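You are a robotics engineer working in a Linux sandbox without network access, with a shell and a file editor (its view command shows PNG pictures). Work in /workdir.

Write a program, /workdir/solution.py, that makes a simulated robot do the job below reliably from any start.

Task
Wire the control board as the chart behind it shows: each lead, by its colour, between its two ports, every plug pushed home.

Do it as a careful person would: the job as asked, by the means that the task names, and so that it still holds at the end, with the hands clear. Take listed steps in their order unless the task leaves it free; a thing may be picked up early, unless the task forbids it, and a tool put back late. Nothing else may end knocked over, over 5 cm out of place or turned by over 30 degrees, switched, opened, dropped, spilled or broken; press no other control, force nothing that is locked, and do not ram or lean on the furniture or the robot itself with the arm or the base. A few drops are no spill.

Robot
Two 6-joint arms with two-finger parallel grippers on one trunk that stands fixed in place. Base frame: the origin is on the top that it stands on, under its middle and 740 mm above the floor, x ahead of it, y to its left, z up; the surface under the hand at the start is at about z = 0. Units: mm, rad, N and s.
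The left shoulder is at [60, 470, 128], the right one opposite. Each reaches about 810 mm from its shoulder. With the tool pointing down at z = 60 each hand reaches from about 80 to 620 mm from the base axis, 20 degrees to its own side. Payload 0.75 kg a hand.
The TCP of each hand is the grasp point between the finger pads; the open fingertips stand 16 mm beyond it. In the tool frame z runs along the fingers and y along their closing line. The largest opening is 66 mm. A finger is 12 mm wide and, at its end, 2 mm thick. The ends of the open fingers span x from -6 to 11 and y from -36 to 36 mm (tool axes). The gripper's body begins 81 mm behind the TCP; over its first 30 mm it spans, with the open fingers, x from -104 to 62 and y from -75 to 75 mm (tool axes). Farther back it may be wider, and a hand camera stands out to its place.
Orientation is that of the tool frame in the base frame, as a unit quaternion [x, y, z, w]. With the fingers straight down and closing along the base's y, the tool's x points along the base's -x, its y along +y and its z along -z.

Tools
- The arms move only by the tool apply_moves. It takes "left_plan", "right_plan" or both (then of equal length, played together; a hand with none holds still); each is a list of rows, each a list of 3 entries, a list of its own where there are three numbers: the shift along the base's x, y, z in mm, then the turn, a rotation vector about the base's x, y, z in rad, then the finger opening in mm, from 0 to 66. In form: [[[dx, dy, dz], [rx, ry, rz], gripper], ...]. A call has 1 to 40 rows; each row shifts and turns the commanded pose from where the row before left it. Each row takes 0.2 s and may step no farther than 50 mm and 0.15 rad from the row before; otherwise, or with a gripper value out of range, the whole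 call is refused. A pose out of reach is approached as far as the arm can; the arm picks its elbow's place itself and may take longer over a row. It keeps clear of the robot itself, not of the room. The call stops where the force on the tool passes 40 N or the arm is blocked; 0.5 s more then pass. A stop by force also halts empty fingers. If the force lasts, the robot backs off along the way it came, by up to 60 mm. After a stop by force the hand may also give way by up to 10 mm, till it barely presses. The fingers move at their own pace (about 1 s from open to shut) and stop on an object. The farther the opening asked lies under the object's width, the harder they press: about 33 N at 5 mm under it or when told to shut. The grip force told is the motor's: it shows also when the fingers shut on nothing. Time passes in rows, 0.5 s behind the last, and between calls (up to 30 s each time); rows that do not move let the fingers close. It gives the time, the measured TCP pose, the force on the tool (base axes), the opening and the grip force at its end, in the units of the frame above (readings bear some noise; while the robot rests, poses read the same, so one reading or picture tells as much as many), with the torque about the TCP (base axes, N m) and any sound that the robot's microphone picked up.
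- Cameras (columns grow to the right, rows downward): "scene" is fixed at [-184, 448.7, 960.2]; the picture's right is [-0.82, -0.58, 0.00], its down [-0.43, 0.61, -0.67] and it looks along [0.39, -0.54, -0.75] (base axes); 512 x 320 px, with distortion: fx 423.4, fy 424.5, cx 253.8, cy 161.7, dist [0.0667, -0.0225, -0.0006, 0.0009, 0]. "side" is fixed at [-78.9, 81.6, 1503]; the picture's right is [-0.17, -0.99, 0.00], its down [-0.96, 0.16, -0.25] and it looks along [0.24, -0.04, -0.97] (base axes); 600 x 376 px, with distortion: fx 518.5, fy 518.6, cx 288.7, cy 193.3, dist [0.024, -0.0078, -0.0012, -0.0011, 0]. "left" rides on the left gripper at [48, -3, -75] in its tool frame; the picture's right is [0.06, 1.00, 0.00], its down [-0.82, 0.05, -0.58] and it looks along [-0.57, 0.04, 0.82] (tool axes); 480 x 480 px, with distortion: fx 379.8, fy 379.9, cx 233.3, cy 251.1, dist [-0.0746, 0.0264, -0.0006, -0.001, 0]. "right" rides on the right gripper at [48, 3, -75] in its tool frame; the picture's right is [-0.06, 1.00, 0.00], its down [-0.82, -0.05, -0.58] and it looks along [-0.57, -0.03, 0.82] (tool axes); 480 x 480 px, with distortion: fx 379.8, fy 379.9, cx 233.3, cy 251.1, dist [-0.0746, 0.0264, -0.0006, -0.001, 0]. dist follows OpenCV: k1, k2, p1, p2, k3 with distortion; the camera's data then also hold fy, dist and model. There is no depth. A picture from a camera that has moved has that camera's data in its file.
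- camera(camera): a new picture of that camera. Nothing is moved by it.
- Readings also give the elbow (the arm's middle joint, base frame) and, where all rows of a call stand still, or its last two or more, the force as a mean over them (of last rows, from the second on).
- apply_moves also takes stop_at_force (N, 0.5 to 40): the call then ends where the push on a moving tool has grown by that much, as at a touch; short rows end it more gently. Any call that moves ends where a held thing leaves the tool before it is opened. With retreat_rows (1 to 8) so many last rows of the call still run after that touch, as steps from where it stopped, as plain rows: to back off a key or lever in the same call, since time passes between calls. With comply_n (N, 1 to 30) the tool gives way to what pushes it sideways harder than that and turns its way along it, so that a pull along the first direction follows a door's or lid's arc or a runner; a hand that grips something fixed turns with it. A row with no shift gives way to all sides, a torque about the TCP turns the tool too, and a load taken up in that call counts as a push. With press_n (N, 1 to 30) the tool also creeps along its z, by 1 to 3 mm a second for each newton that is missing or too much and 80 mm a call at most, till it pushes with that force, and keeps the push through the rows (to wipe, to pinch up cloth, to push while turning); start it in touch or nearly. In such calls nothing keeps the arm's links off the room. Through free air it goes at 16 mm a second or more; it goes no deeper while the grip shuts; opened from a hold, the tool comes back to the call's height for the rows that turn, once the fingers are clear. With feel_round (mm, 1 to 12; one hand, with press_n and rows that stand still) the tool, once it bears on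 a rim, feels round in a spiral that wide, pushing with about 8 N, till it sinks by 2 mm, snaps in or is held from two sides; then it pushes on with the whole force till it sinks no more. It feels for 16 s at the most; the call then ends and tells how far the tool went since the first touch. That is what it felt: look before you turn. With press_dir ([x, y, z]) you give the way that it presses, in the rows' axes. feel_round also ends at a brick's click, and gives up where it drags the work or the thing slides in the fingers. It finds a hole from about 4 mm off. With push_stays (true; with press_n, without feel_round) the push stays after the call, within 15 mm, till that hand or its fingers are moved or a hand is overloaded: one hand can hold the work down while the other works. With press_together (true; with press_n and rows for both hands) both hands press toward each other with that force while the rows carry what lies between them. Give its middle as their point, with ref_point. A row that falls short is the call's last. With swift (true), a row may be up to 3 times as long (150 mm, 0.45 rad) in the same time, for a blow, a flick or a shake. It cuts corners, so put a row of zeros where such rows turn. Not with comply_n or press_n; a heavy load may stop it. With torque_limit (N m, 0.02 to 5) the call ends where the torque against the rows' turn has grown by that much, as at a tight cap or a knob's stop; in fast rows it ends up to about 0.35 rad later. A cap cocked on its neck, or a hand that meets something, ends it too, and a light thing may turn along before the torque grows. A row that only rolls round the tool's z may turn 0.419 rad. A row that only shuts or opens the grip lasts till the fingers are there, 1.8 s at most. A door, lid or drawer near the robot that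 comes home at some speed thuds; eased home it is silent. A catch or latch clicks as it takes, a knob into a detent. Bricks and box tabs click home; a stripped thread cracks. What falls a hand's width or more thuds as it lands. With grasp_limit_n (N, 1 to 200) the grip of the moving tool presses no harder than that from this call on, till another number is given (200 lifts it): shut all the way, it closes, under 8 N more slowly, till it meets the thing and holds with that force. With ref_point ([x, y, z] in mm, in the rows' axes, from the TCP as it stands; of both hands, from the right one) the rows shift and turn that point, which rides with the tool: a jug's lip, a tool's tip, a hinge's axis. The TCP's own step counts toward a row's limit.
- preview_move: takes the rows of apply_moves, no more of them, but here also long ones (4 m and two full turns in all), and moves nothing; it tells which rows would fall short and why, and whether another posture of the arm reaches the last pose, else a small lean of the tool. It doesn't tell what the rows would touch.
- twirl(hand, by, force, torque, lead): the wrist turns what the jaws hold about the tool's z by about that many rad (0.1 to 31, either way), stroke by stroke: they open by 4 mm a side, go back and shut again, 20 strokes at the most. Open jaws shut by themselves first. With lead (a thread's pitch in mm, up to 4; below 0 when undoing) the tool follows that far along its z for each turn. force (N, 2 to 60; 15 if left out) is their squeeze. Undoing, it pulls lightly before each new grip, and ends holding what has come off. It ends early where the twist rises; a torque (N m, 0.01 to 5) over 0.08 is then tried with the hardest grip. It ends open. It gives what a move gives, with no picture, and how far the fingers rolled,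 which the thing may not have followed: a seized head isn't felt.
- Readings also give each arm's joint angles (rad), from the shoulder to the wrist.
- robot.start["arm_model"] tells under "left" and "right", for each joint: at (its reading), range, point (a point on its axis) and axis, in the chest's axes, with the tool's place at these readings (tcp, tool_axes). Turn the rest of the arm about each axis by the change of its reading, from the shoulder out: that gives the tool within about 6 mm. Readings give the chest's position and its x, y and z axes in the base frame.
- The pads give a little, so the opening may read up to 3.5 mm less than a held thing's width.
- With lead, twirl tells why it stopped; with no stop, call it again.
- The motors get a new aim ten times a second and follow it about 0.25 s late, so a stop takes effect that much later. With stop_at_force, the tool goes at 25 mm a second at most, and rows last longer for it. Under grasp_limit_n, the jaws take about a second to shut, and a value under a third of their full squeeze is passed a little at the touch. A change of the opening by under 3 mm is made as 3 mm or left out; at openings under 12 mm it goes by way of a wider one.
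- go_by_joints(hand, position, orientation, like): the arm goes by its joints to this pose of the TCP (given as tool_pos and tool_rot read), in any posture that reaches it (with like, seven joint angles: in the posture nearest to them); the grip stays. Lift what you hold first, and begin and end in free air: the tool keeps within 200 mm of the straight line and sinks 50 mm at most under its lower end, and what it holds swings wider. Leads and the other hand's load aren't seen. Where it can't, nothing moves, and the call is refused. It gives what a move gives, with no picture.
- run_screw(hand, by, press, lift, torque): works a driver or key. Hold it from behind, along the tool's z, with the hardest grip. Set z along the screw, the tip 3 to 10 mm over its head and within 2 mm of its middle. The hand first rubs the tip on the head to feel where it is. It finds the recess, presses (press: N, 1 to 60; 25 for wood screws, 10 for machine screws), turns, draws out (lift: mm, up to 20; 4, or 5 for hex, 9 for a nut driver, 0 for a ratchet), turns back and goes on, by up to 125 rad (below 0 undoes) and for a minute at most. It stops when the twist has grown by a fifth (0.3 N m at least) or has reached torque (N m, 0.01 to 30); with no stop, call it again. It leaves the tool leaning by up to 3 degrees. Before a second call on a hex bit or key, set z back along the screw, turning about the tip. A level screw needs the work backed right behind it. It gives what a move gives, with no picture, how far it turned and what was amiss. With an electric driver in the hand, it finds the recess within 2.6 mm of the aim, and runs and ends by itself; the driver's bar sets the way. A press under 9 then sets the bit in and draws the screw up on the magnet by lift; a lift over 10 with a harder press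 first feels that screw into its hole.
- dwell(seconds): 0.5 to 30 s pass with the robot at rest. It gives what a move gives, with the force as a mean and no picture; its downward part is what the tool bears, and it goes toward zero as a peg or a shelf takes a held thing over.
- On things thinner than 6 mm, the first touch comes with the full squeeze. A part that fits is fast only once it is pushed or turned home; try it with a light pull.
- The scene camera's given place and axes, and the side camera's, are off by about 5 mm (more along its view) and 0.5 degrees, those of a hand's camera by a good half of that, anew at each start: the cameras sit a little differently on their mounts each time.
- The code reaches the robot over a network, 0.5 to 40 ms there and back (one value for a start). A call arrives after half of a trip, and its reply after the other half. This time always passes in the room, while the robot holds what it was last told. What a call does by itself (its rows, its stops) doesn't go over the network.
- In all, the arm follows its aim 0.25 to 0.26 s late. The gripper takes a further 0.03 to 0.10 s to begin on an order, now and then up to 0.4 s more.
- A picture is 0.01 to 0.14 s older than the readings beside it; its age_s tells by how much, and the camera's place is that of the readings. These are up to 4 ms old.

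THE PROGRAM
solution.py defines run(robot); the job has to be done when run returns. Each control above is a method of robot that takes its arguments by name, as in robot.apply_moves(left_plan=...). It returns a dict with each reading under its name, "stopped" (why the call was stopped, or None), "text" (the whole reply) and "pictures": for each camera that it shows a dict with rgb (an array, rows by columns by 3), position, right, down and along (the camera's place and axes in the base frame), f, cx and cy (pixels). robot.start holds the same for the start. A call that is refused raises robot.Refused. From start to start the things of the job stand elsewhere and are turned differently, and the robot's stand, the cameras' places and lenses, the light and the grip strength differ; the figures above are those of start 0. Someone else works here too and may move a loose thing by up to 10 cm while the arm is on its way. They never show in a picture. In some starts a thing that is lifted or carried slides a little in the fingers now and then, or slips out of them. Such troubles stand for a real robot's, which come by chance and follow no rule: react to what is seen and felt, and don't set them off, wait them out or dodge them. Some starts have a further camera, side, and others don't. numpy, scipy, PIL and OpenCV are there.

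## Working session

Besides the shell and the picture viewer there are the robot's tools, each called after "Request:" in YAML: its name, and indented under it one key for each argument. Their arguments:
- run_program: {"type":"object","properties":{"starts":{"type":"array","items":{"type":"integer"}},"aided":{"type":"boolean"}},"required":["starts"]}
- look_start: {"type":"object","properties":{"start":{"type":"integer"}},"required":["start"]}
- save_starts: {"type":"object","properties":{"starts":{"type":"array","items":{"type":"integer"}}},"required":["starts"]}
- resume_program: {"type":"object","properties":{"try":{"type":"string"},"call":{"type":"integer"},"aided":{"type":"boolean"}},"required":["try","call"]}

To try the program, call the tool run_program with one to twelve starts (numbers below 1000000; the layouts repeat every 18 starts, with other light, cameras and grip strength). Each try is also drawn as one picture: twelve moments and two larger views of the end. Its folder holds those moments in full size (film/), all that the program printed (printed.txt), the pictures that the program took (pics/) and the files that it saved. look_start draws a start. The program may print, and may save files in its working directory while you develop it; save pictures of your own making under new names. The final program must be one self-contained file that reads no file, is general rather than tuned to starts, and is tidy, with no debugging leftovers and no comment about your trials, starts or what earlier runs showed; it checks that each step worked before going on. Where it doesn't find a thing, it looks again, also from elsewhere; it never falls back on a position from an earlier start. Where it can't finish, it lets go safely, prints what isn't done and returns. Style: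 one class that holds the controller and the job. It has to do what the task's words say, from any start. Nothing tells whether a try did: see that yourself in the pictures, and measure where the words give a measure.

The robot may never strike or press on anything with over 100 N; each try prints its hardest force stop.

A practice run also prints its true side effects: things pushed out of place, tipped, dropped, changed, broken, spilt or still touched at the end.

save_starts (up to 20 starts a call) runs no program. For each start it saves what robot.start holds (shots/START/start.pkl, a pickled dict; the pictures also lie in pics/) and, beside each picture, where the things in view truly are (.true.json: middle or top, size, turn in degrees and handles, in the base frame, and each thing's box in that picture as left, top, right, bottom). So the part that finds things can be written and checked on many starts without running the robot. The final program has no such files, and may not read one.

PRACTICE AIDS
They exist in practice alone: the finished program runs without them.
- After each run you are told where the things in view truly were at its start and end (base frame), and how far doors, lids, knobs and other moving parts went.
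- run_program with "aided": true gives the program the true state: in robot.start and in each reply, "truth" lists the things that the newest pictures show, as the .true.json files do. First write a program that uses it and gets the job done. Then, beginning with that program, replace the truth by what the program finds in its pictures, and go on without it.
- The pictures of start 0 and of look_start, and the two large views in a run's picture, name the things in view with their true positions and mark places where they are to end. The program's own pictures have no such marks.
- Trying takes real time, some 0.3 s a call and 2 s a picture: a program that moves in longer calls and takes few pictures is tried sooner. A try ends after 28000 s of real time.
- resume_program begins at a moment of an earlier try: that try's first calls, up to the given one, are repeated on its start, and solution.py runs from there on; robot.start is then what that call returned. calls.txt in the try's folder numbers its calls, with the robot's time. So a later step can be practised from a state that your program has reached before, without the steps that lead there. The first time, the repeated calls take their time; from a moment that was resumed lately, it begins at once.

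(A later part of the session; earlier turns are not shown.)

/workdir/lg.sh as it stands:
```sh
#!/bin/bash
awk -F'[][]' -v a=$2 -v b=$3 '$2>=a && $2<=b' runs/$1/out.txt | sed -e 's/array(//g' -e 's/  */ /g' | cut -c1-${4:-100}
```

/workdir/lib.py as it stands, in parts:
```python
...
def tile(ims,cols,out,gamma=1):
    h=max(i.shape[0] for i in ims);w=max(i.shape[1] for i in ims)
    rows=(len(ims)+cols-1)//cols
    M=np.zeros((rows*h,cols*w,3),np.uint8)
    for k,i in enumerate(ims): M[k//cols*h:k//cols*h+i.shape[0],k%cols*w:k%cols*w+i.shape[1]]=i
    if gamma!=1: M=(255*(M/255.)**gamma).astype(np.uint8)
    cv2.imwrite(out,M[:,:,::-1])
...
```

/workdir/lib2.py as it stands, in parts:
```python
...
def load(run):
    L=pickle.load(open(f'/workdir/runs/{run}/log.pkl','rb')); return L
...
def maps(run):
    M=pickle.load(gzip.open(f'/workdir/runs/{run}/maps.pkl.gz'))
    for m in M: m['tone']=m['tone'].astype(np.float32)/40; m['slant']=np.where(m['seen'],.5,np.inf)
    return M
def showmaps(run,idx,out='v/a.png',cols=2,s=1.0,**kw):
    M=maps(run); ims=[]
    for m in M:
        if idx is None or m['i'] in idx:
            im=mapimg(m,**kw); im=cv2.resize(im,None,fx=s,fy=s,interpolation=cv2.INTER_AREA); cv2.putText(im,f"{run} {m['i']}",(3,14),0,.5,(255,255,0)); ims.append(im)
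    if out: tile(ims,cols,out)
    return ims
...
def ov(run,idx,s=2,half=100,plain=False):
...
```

View /workdir/v/a.png

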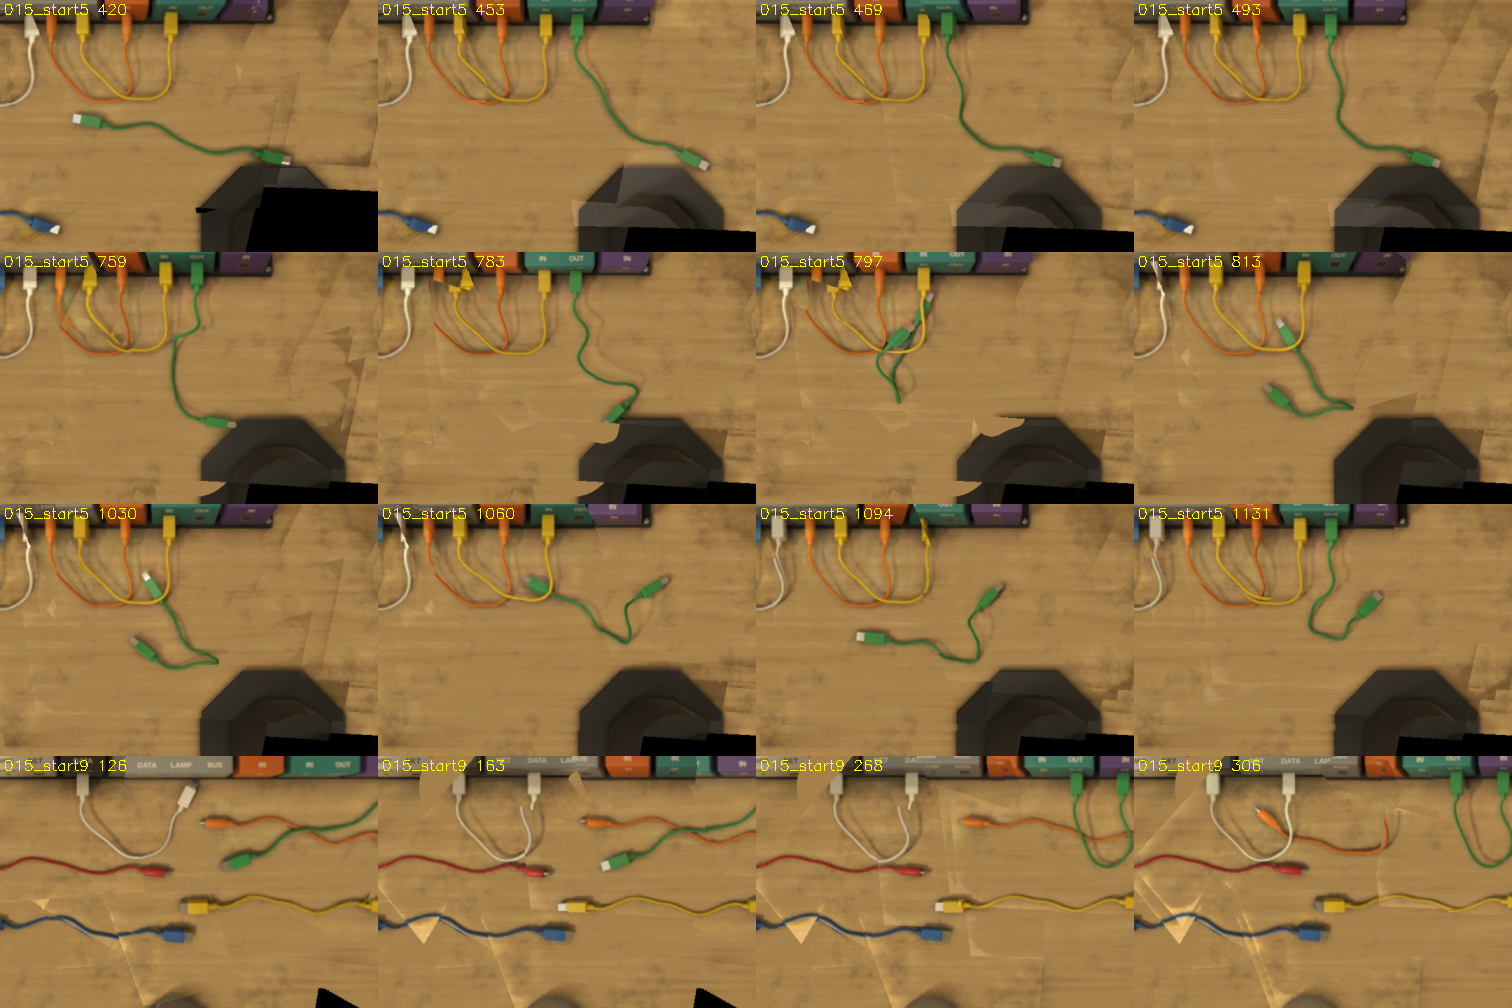

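```bash
cd /workdir && python - <<'P'
from lib2 import *
M=maps('015_start9'); print([m['i'] for m in M])
ims=showmaps('015_start9',(315,350,571,M[-1]['i']),None,s=1.0,x1=30,x0=-190,y0=-150,y1=250)
L=load('015_start9')
idx=[i for i,l in enumerate(L) if l[2].get('note',{}).get('col')=='white' and l[2]['note'].get('stage')=='plugged']; print(idx)
ims+=[cv2.resize(a,(400,400)) for a in ov('015_start9',[318,330]+idx[-3:-1],plain=True)]
ims=[np.pad(a,((0,400-a.shape[0]),(0,0),(0,0))) for a in ims]
tile(ims,4,'v/a.png')
for i,l in enumerate(L):
    for t in l[2].get('truth') or []:
        if t['name']=='white plug' and abs(t['centre'][1]-131)<8 and t['centre'][2]>20: print(i,t['centre'],t['yaw'],t['tilt'],end=' | ')
P
./lg.sh 015_start9 315 345 100
```

```text
[67, 85, 126, 163, 197, 216, 219, 233, 268, 306, 315, 350, 382, 430, 463, 538, 571, 680]
[120, 156, 626, 632, 649]
97 [312.0, 133.0, 59.0] -90.0 90 | 98 [312.0, 132.0, 29.0] -90.0 90 | 99 [312.0, 132.0, 29.0] -90.0 90 | 100 [327.0, 132.0, 24.0] -90.0 89 | 101 [338.0, 132.0, 24.0] -90.0 89 | 102 [338.0, 132.0, 24.0] -90.0 89 | 103 [346.0, 131.0, 23.0] -90.0 89 | 104 [346.0, 131.0, 24.0] -90.0 90 | 105 [346.0, 134.0, 22.0] -90.0 90 | 106 [346.0, 131.0, 26.0] -89.0 88 | 107 [346.0, 131.0, 26.0] -89.0 86 | 108 [347.0, 131.0, 25.0] -89.0 87 | 109 [347.0, 131.0, 25.0] -90.0 87 | 110 [347.0, 131.0, 25.0] -90.0 87 | 111 [347.0, 131.0, 25.0] -90.0 87 | 112 [349.0, 132.0, 25.0] -90.0 88 | 113 [349.0, 132.0, 25.0] -90.0 88 | 114 [351.0, 132.0, 25.0] -90.0 88 | 115 [355.0, 133.0, 25.0] -90.0 88 | 116 [355.0, 133.0, 25.0] -90.0 88 | 117 [355.0, 132.0, 24.0] -90.0 89 | 118 [355.0, 132.0, 24.0] -90.0 89 | 119 [355.0, 132.0, 24.0] -90.0 89 | 120 [355.0, 132.0, 24.0] -90.0 89 | 121 [355.0, 132.0, 24.0] -90.0 89 | 122 [355.0, 132.0, 24.0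] -90.0 89 | 123 [355.0, 132.0, 24.0] -90.0 89 | 124 [355.0, 132.0, 24.0] -90.0 89 | 125 [355.0, 132.0, 24.0] -90.0 89 | 126 [355.0, 132.0, 24.0] -90.0 89 | 127 [355.0, 132.0, 24.0] -90.0 89 | 128 [355.0, 132.0, 24.0] -90.0 89 | 129 [355.0, 132.0, 24.0] -90.0 89 | 130 [355.0, 132.0, 24.0] -90.0 89 | 131 [355.0, 132.0, 24.0] -90.0 89 | 132 [355.0, 132.0, 24.0] -90.0 89 | 133 [355.0, 132.0, 24.0] -90.0 89 | 134 [355.0, 132.0, 24.0] -90.0 89 | 135 [355.0, 132.0, 24.0] -90.0 89 | 136 [355.0, 132.0, 24.0] -90.0 89 | 137 [355.0, 132.0, 24.0] -90.0 89 | 138 [355.0, 132.0, 24.0] -90.0 89 | 139 [355.0, 132.0, 24.0] -90.0 89 | 140 [355.0, 132.0, 24.0] -90.0 89 | 141 [355.0, 132.0, 24.0] -90.0 89 | 142 [355.0, 132.0, 24.0] -90.0 89 | 143 [355.0, 132.0, 24.0] -90.0 89 | 144 [355.0, 132.0, 24.0] -90.0 89 | 145 [355.0, 132.0, 24.0] -90.0 89 | 146 [355.0, 132.0, 24.0] -90.0 89 | 147 [355.0, 132.0, 24.0] -90.0 89 | 148 [355.0, 132.0, 24.0] -90.0 89 | 149 [355.0, 132.0, 24.0] -90.0 89 | 150 [355.0, 132.0, 24.0] -90.0 89 | 151 [355.0, 132.0, 24.0] -90.0 89 | 152 [355.0, 132.0, 24.0] -90.0 89 | 153 [355.0, 132.0, 24.0] -90.0 89 | 154 [355.0, 132.0, 24.0] -90.0 89 | 155 [355.0, 132.0, 24.0] -90.0 89 | 156 [355.0, 132.0, 24.0] -90.0 89 | 157 [355.0, 132.0, 24.0] -90.0 89 | 158 [355.0, 132.0, 24.0] -90.0 89 | 159 [355.0, 132.0, 24.0] -90.0 89 | 160 [355.0, 132.0, 24.0] -90.0 89 | 161 [355.0, 132.0, 24.0] -90.0 89 | 162 [355.0, 132.0, 24.0] -90.0 89 | 163 [355.0, 132.0, 24.0] -90.0 89 | 164 [355.0, 132.0, 24.0] -90.0 89 | 165 [355.0, 132.0, 24.0] -90.0 89 | 166 [355.0, 132.0, 24.0] -90.0 89 | 167 [355.0, 132.0, 24.0] -90.0 89 | 168 [355.0, 132.0, 24.0] -90.0 89 | 169 [355.0, 132.0, 24.0] -90.0 89 | 170 [355.0, 132.0, 24.0] -90.0 89 | 171 [355.0, 132.0, 24.0] -90.0 89 | 172 [355.0, 132.0, 24.0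] -90.0 89 | 173 [355.0, 132.0, 24.0] -90.0 89 | 174 [355.0, 132.0, 24.0] -90.0 89 | 175 [355.0, 132.0, 24.0] -90.0 89 | 176 [355.0, 132.0, 24.0] -90.0 89 | 177 [355.0, 132.0, 24.0] -90.0 89 | 178 [355.0, 132.0, 24.0] -90.0 89 | 179 [355.0, 132.0, 24.0] -90.0 89 | 180 [355.0, 132.0, 24.0] -90.0 89 | 181 [355.0, 132.0, 24.0] -90.0 89 | 182 [355.0, 132.0, 24.0] -90.0 89 | 183 [355.0, 132.0, 24.0] -90.0 89 | 184 [355.0, 132.0, 24.0] -90.0 89 | 185 [355.0, 132.0, 24.0] -90.0 89 | 186 [355.0, 132.0, 24.0] -90.0 89 | 187 [355.0, 132.0, 24.0] -90.0 89 | 188 [355.0, 132.0, 24.0] -90.0 89 | 189 [355.0, 132.0, 24.0] -90.0 89 | 190 [355.0, 132.0, 24.0] -90.0 89 | 191 [355.0, 132.0, 24.0] -90.0 89 | 192 [355.0, 132.0, 24.0] -90.0 89 | 193 [355.0, 132.0, 24.0] -90.0 89 | 194 [355.0, 132.0, 24.0] -90.0 89 | 195 [355.0, 132.0, 24.0] -90.0 89 | 196 [355.0, 132.0, 24.0] -90.0 89 | 197 [355.0, 132.0, 24.0] -90.0 89 | 198 [355.0, 132.0, 24.0] -90.0 89 | 199 [355.0, 132.0, 24.0] -90.0 89 | 200 [355.0, 132.0, 24.0] -90.0 89 | 201 [355.0, 132.0, 24.0] -90.0 89 | 202 [355.0, 132.0, 24.0] -90.0 89 | 203 [355.0, 132.0, 24.0] -90.0 89 | 204 [355.0, 132.0, 24.0] -90.0 89 | 205 [355.0, 132.0, 24.0] -90.0 89 | 206 [355.0, 132.0, 24.0] -90.0 89 | 207 [355.0, 132.0, 24.0] -90.0 89 | 208 [355.0, 132.0, 24.0] -90.0 89 | 209 [355.0, 132.0, 24.0] -90.0 89 | 210 [355.0, 132.0, 24.0] -90.0 89 | 211 [355.0, 132.0, 24.0] -90.0 89 | 212 [355.0, 132.0, 24.0] -90.0 89 | 213 [355.0, 132.0, 24.0] -90.0 89 | 214 [355.0, 132.0, 24.0] -90.0 89 | 215 [355.0, 132.0, 24.0] -90.0 89 | 216 [355.0, 132.0, 24.0] -90.0 89 | 217 [355.0, 132.0, 24.0] -90.0 89 | 218 [355.0, 132.0, 24.0] -90.0 89 | 219 [355.0, 132.0, 24.0] -90.0 89 | 220 [355.0, 132.0, 24.0] -90.0 89 | 221 [355.0, 132.0, 24.0] -90.0 89 | 222 [355.0, 132.0, 24.0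] -90.0 89 | 223 [355.0, 132.0, 24.0] -90.0 89 | 224 [355.0, 132.0, 24.0] -90.0 89 | 225 [355.0, 132.0, 24.0] -90.0 89 | 226 [355.0, 132.0, 24.0] -90.0 89 | 227 [355.0, 132.0, 24.0] -90.0 89 | 228 [355.0, 132.0, 24.0] -90.0 89 | 229 [355.0, 132.0, 24.0] -90.0 89 | 230 [355.0, 132.0, 24.0] -90.0 89 | 231 [355.0, 132.0, 24.0] -90.0 89 | 232 [355.0, 132.0, 24.0] -90.0 89 | 233 [355.0, 132.0, 24.0] -90.0 89 | 234 [355.0, 132.0, 24.0] -90.0 89 | 235 [355.0, 132.0, 24.0] -90.0 89 | 236 [355.0, 132.0, 24.0] -90.0 89 | 237 [355.0, 132.0, 24.0] -90.0 89 | 238 [355.0, 132.0, 24.0] -90.0 89 | 239 [355.0, 132.0, 24.0] -90.0 89 | 240 [355.0, 132.0, 24.0] -90.0 89 | 241 [355.0, 132.0, 24.0] -90.0 89 | 242 [355.0, 132.0, 24.0] -90.0 89 | 243 [355.0, 132.0, 24.0] -90.0 89 | 244 [355.0, 132.0, 24.0] -90.0 89 | 245 [355.0, 132.0, 24.0] -90.0 89 | 246 [355.0, 132.0, 24.0] -90.0 89 | 247 [355.0, 132.0, 24.0] -90.0 89 | 248 [355.0, 132.0, 24.0] -90.0 89 | 249 [355.0, 132.0, 24.0] -90.0 89 | 250 [355.0, 132.0, 24.0] -90.0 89 | 251 [355.0, 132.0, 24.0] -90.0 89 | 252 [355.0, 132.0, 24.0] -90.0 89 | 253 [355.0, 132.0, 24.0] -90.0 89 | 254 [355.0, 132.0, 24.0] -90.0 89 | 255 [355.0, 132.0, 24.0] -90.0 89 | 256 [355.0, 132.0, 24.0] -90.0 89 | 257 [355.0, 132.0, 24.0] -90.0 89 | 258 [355.0, 132.0, 24.0] -90.0 89 | 259 [355.0, 132.0, 24.0] -90.0 89 | 260 [355.0, 132.0, 24.0] -90.0 89 | 261 [355.0, 132.0, 24.0] -90.0 89 | 262 [355.0, 132.0, 24.0] -90.0 89 | 263 [355.0, 132.0, 24.0] -90.0 89 | 264 [355.0, 132.0, 24.0] -90.0 89 | 265 [355.0, 132.0, 24.0] -90.0 89 | 266 [355.0, 132.0, 24.0] -90.0 89 | 267 [355.0, 132.0, 24.0] -90.0 89 | 268 [355.0, 132.0, 24.0] -90.0 89 | 269 [355.0, 132.0, 24.0] -90.0 89 | 270 [355.0, 132.0, 24.0] -90.0 89 | 271 [355.0, 132.0, 24.0] -90.0 89 | 272 [355.0, 132.0, 24.0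] -90.0 89 | 273 [355.0, 132.0, 24.0] -90.0 89 | 274 [355.0, 132.0, 24.0] -90.0 89 | 275 [355.0, 132.0, 24.0] -90.0 89 | 276 [355.0, 132.0, 24.0] -90.0 89 | 277 [355.0, 132.0, 24.0] -90.0 89 | 278 [355.0, 132.0, 24.0] -90.0 89 | 279 [355.0, 132.0, 24.0] -90.0 89 | 280 [355.0, 132.0, 24.0] -90.0 89 | 281 [355.0, 132.0, 24.0] -90.0 89 | 282 [355.0, 132.0, 24.0] -90.0 89 | 283 [355.0, 132.0, 24.0] -90.0 89 | 284 [355.0, 132.0, 24.0] -90.0 89 | 285 [355.0, 132.0, 24.0] -90.0 89 | 286 [355.0, 132.0, 24.0] -90.0 89 | 287 [355.0, 132.0, 24.0] -90.0 89 | 288 [355.0, 132.0, 24.0] -90.0 89 | 289 [355.0, 132.0, 24.0] -90.0 89 | 290 [355.0, 132.0, 24.0] -90.0 89 | 291 [355.0, 132.0, 24.0] -90.0 89 | 292 [355.0, 132.0, 24.0] -90.0 89 | 293 [355.0, 132.0, 24.0] -90.0 89 | 294 [355.0, 132.0, 24.0] -90.0 89 | 295 [355.0, 132.0, 24.0] -90.0 89 | 296 [355.0, 132.0, 24.0] -90.0 89 | 297 [355.0, 132.0, 24.0] -90.0 89 | 298 [355.0, 132.0, 24.0] -90.0 89 | 299 [355.0, 132.0, 24.0] -90.0 89 | 300 [355.0, 132.0, 24.0] -90.0 89 | 301 [355.0, 132.0, 24.0] -90.0 89 | 302 [355.0, 132.0, 24.0] -90.0 89 | 303 [355.0, 132.0, 24.0] -90.0 89 | 304 [355.0, 132.0, 24.0] -90.0 89 | 305 [355.0, 132.0, 24.0] -90.0 89 | 306 [355.0, 132.0, 24.0] -90.0 89 | 307 [355.0, 132.0, 24.0] -90.0 89 | 308 [355.0, 132.0, 24.0] -90.0 89 | 309 [355.0, 132.0, 24.0] -90.0 89 | 310 [355.0, 132.0, 24.0] -90.0 89 | 311 [355.0, 132.0, 24.0] -90.0 89 | 312 [355.0, 132.0, 24.0] -90.0 89 | 313 [355.0, 132.0, 24.0] -90.0 89 | 314 [355.0, 132.0, 24.0] -90.0 89 | 315 [355.0, 132.0, 24.0] -90.0 89 | 316 [355.0, 132.0, 24.0] -90.0 89 | 317 [355.0, 132.0, 24.0] -90.0 89 | 318 [355.0, 132.0, 24.0] -90.0 89 | 319 [355.0, 132.0, 24.0] -90.0 89 | 320 [355.0, 132.0, 24.0] -90.0 89 | 321 [355.0, 132.0, 24.0] -90.0 89 | 322 [355.0, 132.0, 24.0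] -90.0 89 | 323 [355.0, 132.0, 24.0] -90.0 90 | 324 [355.0, 132.0, 24.0] -90.0 90 | 325 [355.0, 132.0, 24.0] -90.0 90 | 326 [355.0, 132.0, 24.0] -90.0 90 | 327 [355.0, 132.0, 24.0] -90.0 90 | 328 [355.0, 130.0, 24.0] -84.0 89 | 329 [355.0, 130.0, 24.0] -83.0 89 | 330 [355.0, 130.0, 24.0] -83.0 89 | 331 [355.0, 130.0, 24.0] -83.0 90 | 332 [355.0, 130.0, 24.0] -83.0 90 | 333 [355.0, 130.0, 24.0] -83.0 90 | 334 [355.0, 130.0, 24.0] -83.0 90 | 335 [355.0, 130.0, 24.0] -83.0 90 | 336 [355.0, 130.0, 24.0] -83.0 90 | 337 [355.0, 130.0, 24.0] -83.0 90 | 338 [355.0, 130.0, 24.0] -83.0 90 | 339 [355.0, 130.0, 24.0] -83.0 90 | 340 [355.0, 130.0, 24.0] -83.0 90 | 341 [355.0, 130.0, 24.0] -83.0 90 | 342 [355.0, 130.0, 24.0] -83.0 90 | 343 [355.0, 130.0, 24.0] -83.0 90 | 344 [355.0, 130.0, 24.0] -83.0 90 | 345 [355.0, 130.0, 24.0] -83.0 90 | 346 [355.0, 130.0, 24.0] -83.0 90 | 347 [355.0, 130.0, 24.0] -83.0 90 | 348 [355.0, 130.0, 24.0] -83.0 90 | 349 [355.0, 130.0, 24.0] -83.0 90 | 350 [355.0, 130.0, 24.0] -83.0 90 | 351 [355.0, 130.0, 24.0] -83.0 90 | 352 [355.0, 130.0, 24.0] -83.0 90 | 353 [355.0, 130.0, 24.0] -83.0 90 | 354 [355.0, 130.0, 24.0] -83.0 90 | 355 [355.0, 130.0, 24.0] -83.0 90 | 356 [355.0, 130.0, 24.0] -83.0 90 | 357 [355.0, 130.0, 24.0] -83.0 90 | 358 [355.0, 130.0, 24.0] -83.0 90 | 359 [355.0, 130.0, 24.0] -83.0 90 | 360 [355.0, 130.0, 24.0] -83.0 90 | 361 [355.0, 130.0, 24.0] -83.0 90 | 362 [355.0, 130.0, 24.0] -83.0 90 | 363 [355.0, 130.0, 24.0] -83.0 90 | 364 [355.0, 130.0, 24.0] -83.0 90 | 365 [355.0, 130.0, 24.0] -83.0 90 | 366 [355.0, 130.0, 24.0] -83.0 90 | 367 [355.0, 130.0, 24.0] -83.0 90 | 368 [355.0, 130.0, 24.0] -83.0 90 | 369 [355.0, 130.0, 24.0] -83.0 90 | 370 [355.0, 130.0, 24.0] -83.0 90 | 371 [355.0, 130.0, 24.0] -83.0 90 | 372 [355.0, 130.0, 24.0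] -83.0 90 | 373 [355.0, 130.0, 24.0] -83.0 90 | 374 [355.0, 130.0, 24.0] -83.0 90 | 375 [355.0, 130.0, 24.0] -83.0 90 | 376 [355.0, 130.0, 24.0] -83.0 90 | 377 [355.0, 130.0, 24.0] -83.0 90 | 378 [355.0, 130.0, 24.0] -83.0 90 | 379 [355.0, 130.0, 24.0] -83.0 90 | 380 [355.0, 130.0, 24.0] -83.0 90 | 381 [355.0, 130.0, 24.0] -83.0 90 | 382 [355.0, 130.0, 24.0] -83.0 90 | 383 [355.0, 130.0, 24.0] -83.0 90 | 384 [355.0, 130.0, 24.0] -83.0 90 | 385 [355.0, 130.0, 24.0] -83.0 90 | 386 [355.0, 130.0, 24.0] -83.0 90 | 387 [355.0, 130.0, 24.0] -83.0 90 | 388 [355.0, 130.0, 24.0] -83.0 90 | 389 [355.0, 130.0, 24.0] -83.0 90 | 390 [355.0, 130.0, 24.0] -83.0 90 | 391 [355.0, 130.0, 24.0] -83.0 90 | 392 [355.0, 130.0, 24.0] -83.0 90 | 393 [355.0, 130.0, 24.0] -83.0 90 | 394 [355.0, 130.0, 24.0] -83.0 90 | 395 [355.0, 130.0, 24.0] -83.0 90 | 396 [355.0, 130.0, 24.0] -83.0 90 | 397 [355.0, 130.0, 24.0] -83.0 90 | 398 [355.0, 130.0, 24.0] -83.0 90 | 399 [355.0, 130.0, 24.0] -83.0 90 | 400 [355.0, 130.0, 24.0] -83.0 90 | 401 [355.0, 130.0, 24.0] -83.0 90 | 402 [355.0, 130.0, 24.0] -83.0 90 | 403 [355.0, 130.0, 24.0] -83.0 90 | 404 [355.0, 130.0, 24.0] -83.0 90 | 405 [355.0, 130.0, 24.0] -83.0 90 | 406 [355.0, 130.0, 24.0] -83.0 90 | 407 [355.0, 130.0, 24.0] -83.0 90 | 408 [355.0, 130.0, 24.0] -83.0 90 | 409 [355.0, 130.0, 24.0] -83.0 90 | 410 [355.0, 130.0, 24.0] -83.0 90 | 411 [355.0, 130.0, 24.0] -83.0 90 | 412 [355.0, 130.0, 24.0] -83.0 90 | 413 [355.0, 130.0, 24.0] -83.0 90 | 414 [355.0, 130.0, 24.0] -83.0 90 | 415 [355.0, 130.0, 24.0] -83.0 90 | 416 [355.0, 130.0, 24.0] -83.0 90 | 417 [355.0, 130.0, 24.0] -83.0 90 | 418 [355.0, 130.0, 24.0] -83.0 90 | 419 [355.0, 130.0, 24.0] -83.0 90 | 420 [355.0, 130.0, 24.0] -83.0 90 | 421 [355.0, 130.0, 24.0] -83.0 90 | 422 [355.0, 130.0, 24.0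] -83.0 90 | 423 [355.0, 130.0, 24.0] -83.0 90 | 424 [355.0, 130.0, 24.0] -83.0 90 | 425 [355.0, 130.0, 24.0] -83.0 90 | 426 [355.0, 130.0, 24.0] -83.0 90 | 427 [355.0, 130.0, 24.0] -83.0 90 | 428 [355.0, 130.0, 24.0] -83.0 90 | 429 [355.0, 130.0, 24.0] -83.0 90 | 430 [355.0, 130.0, 24.0] -83.0 90 | 431 [355.0, 130.0, 24.0] -83.0 90 | 432 [355.0, 130.0, 24.0] -83.0 90 | 433 [355.0, 130.0, 24.0] -83.0 90 | 434 [355.0, 130.0, 24.0] -83.0 90 | 435 [355.0, 130.0, 24.0] -83.0 90 | 436 [355.0, 130.0, 24.0] -83.0 90 | 437 [355.0, 130.0, 24.0] -83.0 90 | 438 [355.0, 130.0, 24.0] -83.0 90 | 439 [355.0, 130.0, 24.0] -83.0 90 | 440 [355.0, 130.0, 24.0] -83.0 90 | 441 [355.0, 130.0, 24.0] -83.0 90 | 442 [355.0, 130.0, 24.0] -83.0 90 | 443 [355.0, 130.0, 24.0] -83.0 90 | 444 [355.0, 130.0, 24.0] -83.0 90 | 445 [355.0, 130.0, 24.0] -83.0 90 | 446 [355.0, 130.0, 24.0] -83.0 90 | 447 [355.0, 130.0, 24.0] -83.0 90 | 448 [355.0, 130.0, 24.0] -83.0 90 | 449 [355.0, 130.0, 24.0] -83.0 90 | 450 [355.0, 130.0, 24.0] -83.0 90 | 451 [355.0, 130.0, 24.0] -83.0 90 | 452 [355.0, 130.0, 24.0] -83.0 90 | 453 [355.0, 130.0, 24.0] -83.0 90 | 454 [355.0, 130.0, 24.0] -83.0 90 | 455 [355.0, 130.0, 24.0] -83.0 90 | 456 [355.0, 130.0, 24.0] -83.0 90 | 457 [355.0, 130.0, 24.0] -83.0 90 | 458 [355.0, 130.0, 24.0] -83.0 90 | 459 [355.0, 130.0, 24.0] -83.0 90 | 460 [355.0, 130.0, 24.0] -83.0 90 | 461 [355.0, 130.0, 24.0] -83.0 90 | 462 [355.0, 130.0, 24.0] -83.0 90 | 463 [355.0, 130.0, 24.0] -83.0 90 | 464 [355.0, 130.0, 24.0] -83.0 90 | 465 [355.0, 130.0, 24.0] -83.0 90 | 466 [355.0, 130.0, 24.0] -83.0 90 | 467 [355.0, 130.0, 24.0] -83.0 90 | 468 [355.0, 130.0, 24.0] -83.0 90 | 469 [355.0, 130.0, 24.0] -83.0 90 | 470 [355.0, 130.0, 24.0] -83.0 90 | 471 [355.0, 130.0, 24.0] -83.0 90 | 472 [355.0, 130.0, 24.0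] -83.0 90 | 473 [355.0, 130.0, 24.0] -83.0 90 | 474 [355.0, 130.0, 24.0] -83.0 90 | 475 [355.0, 130.0, 24.0] -83.0 90 | 476 [355.0, 130.0, 24.0] -83.0 90 | 477 [355.0, 130.0, 24.0] -83.0 90 | 478 [355.0, 130.0, 24.0] -83.0 90 | 479 [355.0, 130.0, 24.0] -83.0 90 | 480 [355.0, 130.0, 24.0] -83.0 90 | 481 [355.0, 130.0, 24.0] -83.0 90 | 482 [355.0, 130.0, 24.0] -83.0 90 | 483 [355.0, 130.0, 24.0] -83.0 90 | 484 [355.0, 130.0, 24.0] -83.0 90 | 485 [355.0, 130.0, 24.0] -83.0 90 | 486 [355.0, 130.0, 24.0] -83.0 90 | 487 [355.0, 130.0, 24.0] -83.0 90 | 488 [355.0, 130.0, 24.0] -83.0 90 | 489 [355.0, 130.0, 24.0] -83.0 90 | 490 [355.0, 130.0, 24.0] -83.0 90 | 491 [355.0, 130.0, 24.0] -83.0 90 | 492 [355.0, 130.0, 24.0] -83.0 90 | 493 [355.0, 130.0, 24.0] -83.0 90 | 494 [355.0, 130.0, 24.0] -83.0 90 | 495 [355.0, 130.0, 24.0] -83.0 90 | 496 [355.0, 130.0, 24.0] -83.0 90 | 497 [355.0, 130.0, 24.0] -83.0 90 | 498 [355.0, 130.0, 24.0] -83.0 90 | 499 [355.0, 130.0, 24.0] -83.0 90 | 500 [355.0, 130.0, 24.0] -83.0 90 | 501 [355.0, 130.0, 24.0] -83.0 90 | 502 [355.0, 130.0, 24.0] -83.0 90 | 503 [355.0, 130.0, 24.0] -83.0 90 | 504 [355.0, 130.0, 24.0] -83.0 90 | 505 [355.0, 130.0, 24.0] -83.0 90 | 506 [355.0, 130.0, 24.0] -83.0 90 | 507 [355.0, 130.0, 24.0] -83.0 90 | 508 [355.0, 130.0, 24.0] -83.0 90 | 509 [355.0, 130.0, 24.0] -83.0 90 | 510 [355.0, 130.0, 24.0] -83.0 90 | 511 [355.0, 130.0, 24.0] -83.0 90 | 512 [355.0, 130.0, 24.0] -83.0 90 | 513 [355.0, 130.0, 24.0] -83.0 90 | 514 [355.0, 130.0, 24.0] -83.0 90 | 515 [355.0, 130.0, 24.0] -83.0 90 | 516 [355.0, 130.0, 24.0] -83.0 90 | 517 [355.0, 130.0, 24.0] -83.0 90 | 518 [355.0, 130.0, 24.0] -83.0 90 | 519 [355.0, 130.0, 24.0] -83.0 90 | 520 [355.0, 130.0, 24.0] -83.0 90 | 521 [355.0, 130.0, 24.0] -83.0 90 | 522 [355.0, 130.0, 24.0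] -83.0 90 | 523 [355.0, 130.0, 24.0] -83.0 90 | 524 [355.0, 130.0, 24.0] -83.0 90 | 525 [355.0, 130.0, 24.0] -83.0 90 | 526 [355.0, 130.0, 24.0] -83.0 90 | 527 [355.0, 130.0, 24.0] -83.0 90 | 528 [355.0, 130.0, 24.0] -83.0 90 | 529 [355.0, 130.0, 24.0] -83.0 90 | 530 [355.0, 130.0, 24.0] -83.0 90 | 531 [355.0, 130.0, 24.0] -83.0 90 | 532 [355.0, 130.0, 24.0] -83.0 90 | 533 [355.0, 130.0, 24.0] -83.0 90 | 534 [355.0, 130.0, 24.0] -83.0 90 | 535 [355.0, 130.0, 24.0] -83.0 90 | 536 [355.0, 130.0, 24.0] -83.0 90 | 537 [355.0, 130.0, 24.0] -83.0 90 | 538 [355.0, 130.0, 24.0] -83.0 90 | 539 [355.0, 130.0, 24.0] -83.0 90 | 540 [355.0, 130.0, 24.0] -83.0 90 | 541 [355.0, 130.0, 24.0] -83.0 90 | 542 [355.0, 130.0, 24.0] -83.0 90 | 543 [355.0, 130.0, 24.0] -83.0 90 | 544 [355.0, 130.0, 24.0] -83.0 90 | 545 [355.0, 130.0, 24.0] -83.0 90 | 546 [355.0, 130.0, 24.0] -83.0 90 | 547 [355.0, 130.0, 24.0] -83.0 90 | 548 [355.0, 130.0, 24.0] -83.0 90 | 549 [355.0, 130.0, 24.0] -83.0 90 | 550 [355.0, 130.0, 24.0] -83.0 90 | 551 [355.0, 130.0, 24.0] -83.0 90 | 552 [355.0, 130.0, 24.0] -83.0 90 | 553 [355.0, 130.0, 24.0] -83.0 90 | 554 [355.0, 130.0, 24.0] -83.0 90 | 555 [355.0, 130.0, 24.0] -83.0 90 | 556 [355.0, 130.0, 24.0] -83.0 90 | 557 [355.0, 130.0, 24.0] -83.0 90 | 558 [355.0, 130.0, 24.0] -83.0 90 | 559 [355.0, 130.0, 24.0] -83.0 90 | 560 [355.0, 130.0, 24.0] -83.0 90 | 561 [355.0, 130.0, 24.0] -83.0 90 | 562 [355.0, 130.0, 24.0] -83.0 90 | 563 [355.0, 130.0, 24.0] -83.0 90 | 564 [355.0, 130.0, 24.0] -83.0 90 | 565 [355.0, 130.0, 24.0] -83.0 90 | 566 [355.0, 130.0, 24.0] -83.0 90 | 567 [355.0, 130.0, 24.0] -83.0 90 | 568 [355.0, 130.0, 24.0] -83.0 90 | 569 [355.0, 130.0, 24.0] -83.0 90 | 570 [355.0, 130.0, 24.0] -83.0 90 | 571 [355.0, 130.0, 24.0] -83.0 90 | 572 [355.0, 130.0, 24.0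] -83.0 90 | 573 [355.0, 130.0, 24.0] -83.0 90 | 574 [355.0, 130.0, 24.0] -83.0 90 | 575 [355.0, 130.0, 24.0] -83.0 90 | 576 [355.0, 130.0, 24.0] -83.0 90 | 577 [355.0, 130.0, 24.0] -83.0 90 | 578 [355.0, 130.0, 24.0] -83.0 90 | 579 [355.0, 130.0, 24.0] -83.0 90 | 580 [355.0, 130.0, 24.0] -83.0 90 | 581 [355.0, 130.0, 24.0] -83.0 90 | 582 [355.0, 130.0, 24.0] -83.0 90 | 583 [355.0, 130.0, 24.0] -83.0 90 | 584 [355.0, 130.0, 24.0] -83.0 90 | 585 [355.0, 130.0, 24.0] -83.0 90 | 586 [355.0, 130.0, 24.0] -83.0 90 | 587 [355.0, 130.0, 24.0] -83.0 90 | 588 [355.0, 130.0, 24.0] -83.0 90 | 589 [355.0, 130.0, 24.0] -83.0 90 | 590 [355.0, 130.0, 24.0] -83.0 90 | 591 [355.0, 130.0, 24.0] -83.0 90 | 592 [355.0, 130.0, 24.0] -83.0 90 | 593 [355.0, 130.0, 24.0] -83.0 90 | 594 [355.0, 130.0, 24.0] -83.0 90 | 595 [355.0, 130.0, 24.0] -83.0 90 | 596 [355.0, 130.0, 24.0] -83.0 90 | 597 [355.0, 130.0, 24.0] -83.0 90 | 598 [355.0, 130.0, 24.0] -83.0 90 | 599 [355.0, 130.0, 24.0] -83.0 90 | 600 [355.0, 130.0, 24.0] -83.0 90 | 601 [355.0, 130.0, 24.0] -83.0 90 | 602 [355.0, 130.0, 24.0] -83.0 90 | 603 [355.0, 130.0, 24.0] -83.0 90 | 604 [355.0, 130.0, 24.0] -83.0 90 | 605 [355.0, 130.0, 24.0] -83.0 90 | 606 [355.0, 130.0, 24.0] -83.0 90 | 607 [355.0, 130.0, 24.0] -83.0 90 | 608 [355.0, 130.0, 24.0] -83.0 90 | 609 [355.0, 130.0, 24.0] -83.0 90 | 610 [355.0, 130.0, 24.0] -83.0 90 | 611 [355.0, 130.0, 24.0] -83.0 90 | 612 [355.0, 130.0, 24.0] -83.0 90 | 613 [355.0, 130.0, 24.0] -83.0 90 | 614 [355.0, 130.0, 24.0] -83.0 90 | 615 [355.0, 130.0, 24.0] -83.0 90 | 616 [355.0, 130.0, 24.0] -83.0 90 | 617 [355.0, 130.0, 24.0] -83.0 90 | 618 [355.0, 130.0, 24.0] -83.0 90 | 619 [355.0, 130.0, 24.0] -83.0 90 | 620 [355.0, 130.0, 24.0] -83.0 90 | 621 [355.0, 130.0, 24.0] -83.0 90 | 622 [355.0, 130.0, 24.0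] -83.0 90 | 623 [355.0, 130.0, 24.0] -83.0 90 | 624 [355.0, 130.0, 24.0] -83.0 90 | 625 [355.0, 130.0, 24.0] -83.0 90 | 626 [355.0, 130.0, 24.0] -83.0 90 | 627 [355.0, 130.0, 24.0] -83.0 90 | 628 [355.0, 130.0, 24.0] -83.0 90 | 629 [355.0, 130.0, 24.0] -83.0 90 | 630 [355.0, 130.0, 24.0] -83.0 90 | 631 [355.0, 130.0, 24.0] -83.0 90 | 632 [355.0, 130.0, 24.0] -83.0 90 | 633 [355.0, 130.0, 24.0] -83.0 90 | 634 [355.0, 130.0, 24.0] -83.0 90 | 635 [355.0, 130.0, 24.0] -83.0 90 | 636 [355.0, 130.0, 24.0] -83.0 90 | 637 [355.0, 130.0, 24.0] -83.0 90 | 638 [355.0, 130.0, 24.0] -83.0 90 | 639 [355.0, 130.0, 24.0] -83.0 90 | 640 [355.0, 130.0, 24.0] -83.0 90 | 641 [355.0, 130.0, 24.0] -83.0 90 | 642 [355.0, 130.0, 24.0] -83.0 90 | 643 [355.0, 130.0, 24.0] -83.0 90 | 644 [355.0, 130.0, 24.0] -83.0 90 | 645 [355.0, 130.0, 24.0] -83.0 90 | 646 [355.0, 130.0, 24.0] -83.0 90 | 647 [355.0, 130.0, 24.0] -83.0 90 | 648 [355.0, 130.0, 24.0] -83.0 90 | 649 [355.0, 130.0, 24.0] -83.0 90 | 650 [355.0, 130.0, 24.0] -83.0 90 | 651 [355.0, 130.0, 24.0] -83.0 90 | 652 [355.0, 130.0, 24.0] -83.0 90 | 653 [355.0, 130.0, 24.0] -83.0 90 | 654 [355.0, 130.0, 24.0] -83.0 90 | 655 [355.0, 130.0, 24.0] -83.0 90 | 656 [355.0, 130.0, 24.0] -83.0 90 | 657 [355.0, 130.0, 24.0] -83.0 90 | 658 [355.0, 130.0, 24.0] -83.0 90 | 659 [355.0, 130.0, 24.0] -83.0 90 | 660 [355.0, 130.0, 24.0] -83.0 90 | 661 [355.0, 130.0, 24.0] -83.0 90 | 662 [355.0, 130.0, 24.0] -83.0 90 | 663 [355.0, 130.0, 24.0] -83.0 90 | 664 [355.0, 130.0, 24.0] -83.0 90 | 665 [355.0, 130.0, 24.0] -83.0 90 | 666 [355.0, 130.0, 24.0] -83.0 90 | 667 [355.0, 130.0, 24.0] -83.0 90 | 668 [355.0, 130.0, 24.0] -83.0 90 | 669 [355.0, 130.0, 24.0] -83.0 90 | 670 [355.0, 130.0, 24.0] -83.0 90 | 671 [355.0, 130.0, 24.0] -83.0 90 | 672 [355.0, 130.0, 24.0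] -83.0 90 | 673 [355.0, 130.0, 24.0] -83.0 90 | 674 [355.0, 130.0, 24.0] -83.0 90 | 675 [355.0, 130.0, 24.0] -83.0 90 | 676 [355.0, 130.0, 24.0] -83.0 90 | 677 [355.0, 130.0, 24.0] -83.0 90 | 678 [355.0, 130.0, 24.0] -83.0 90 | 679 [355.0, 130.0, 24.0] -83.0 90 | 680 [355.0, 130.0, 24.0] -83.0 90 | 681 [355.0, 130.0, 24.0] -83.0 90 | [315] LEAD orange [[-49.1, 60.6, 48.4])] t 581.3
[315] WIRE 112 right 6 0 [ -49.1 60.6 0. -122. ]
[318] lying 1.0 [ 2.2 -3. 1.8] [-4.6 0.2]
[320] lying 0.89 [ 1. -1.1 -0.4] [-0.8 0.1]
[324] lying 0.79 [ 2.4 -3.5 0.4] [-1.6 0.9]
[325] gripped 11.6 [ 0.1 0. -0. 0. 0.3 0. ] 0
[327] held 1.0 [-0. 0. 0.1 -0. -0.5 0.2]
[330] held 1.0 [-0. -0.2 0. 0. 0.3 -0.5]
[333] marks 5
[334] crept 0 [-3.5 -0.1 0.2]
[335] crept 0 [-1. 0.4 -0.6]
[336] push 4 [1. 0.4 0.1] [-4.6, -0.3, 1.2]
[337] push 8 [3.3 0.3 0.3] [-10.3, 0.0, 1.0]
[338] push 12 [ 4. 0.2 -0.5] [-10.6, 5.0, -0.2]
[339] push 16 [ 5.6 0.2 -0.3] [-13.7, 7.0, 2.7]
[340] !! heard: snap
[340] push 20 [ 9.3 -0.2 0.3] [-19.7, 2.6, -3.8]
[345] plugged 6 1.0 [ 0.7 -0.1 -0.1 0.2 1.9 -0.1]
```

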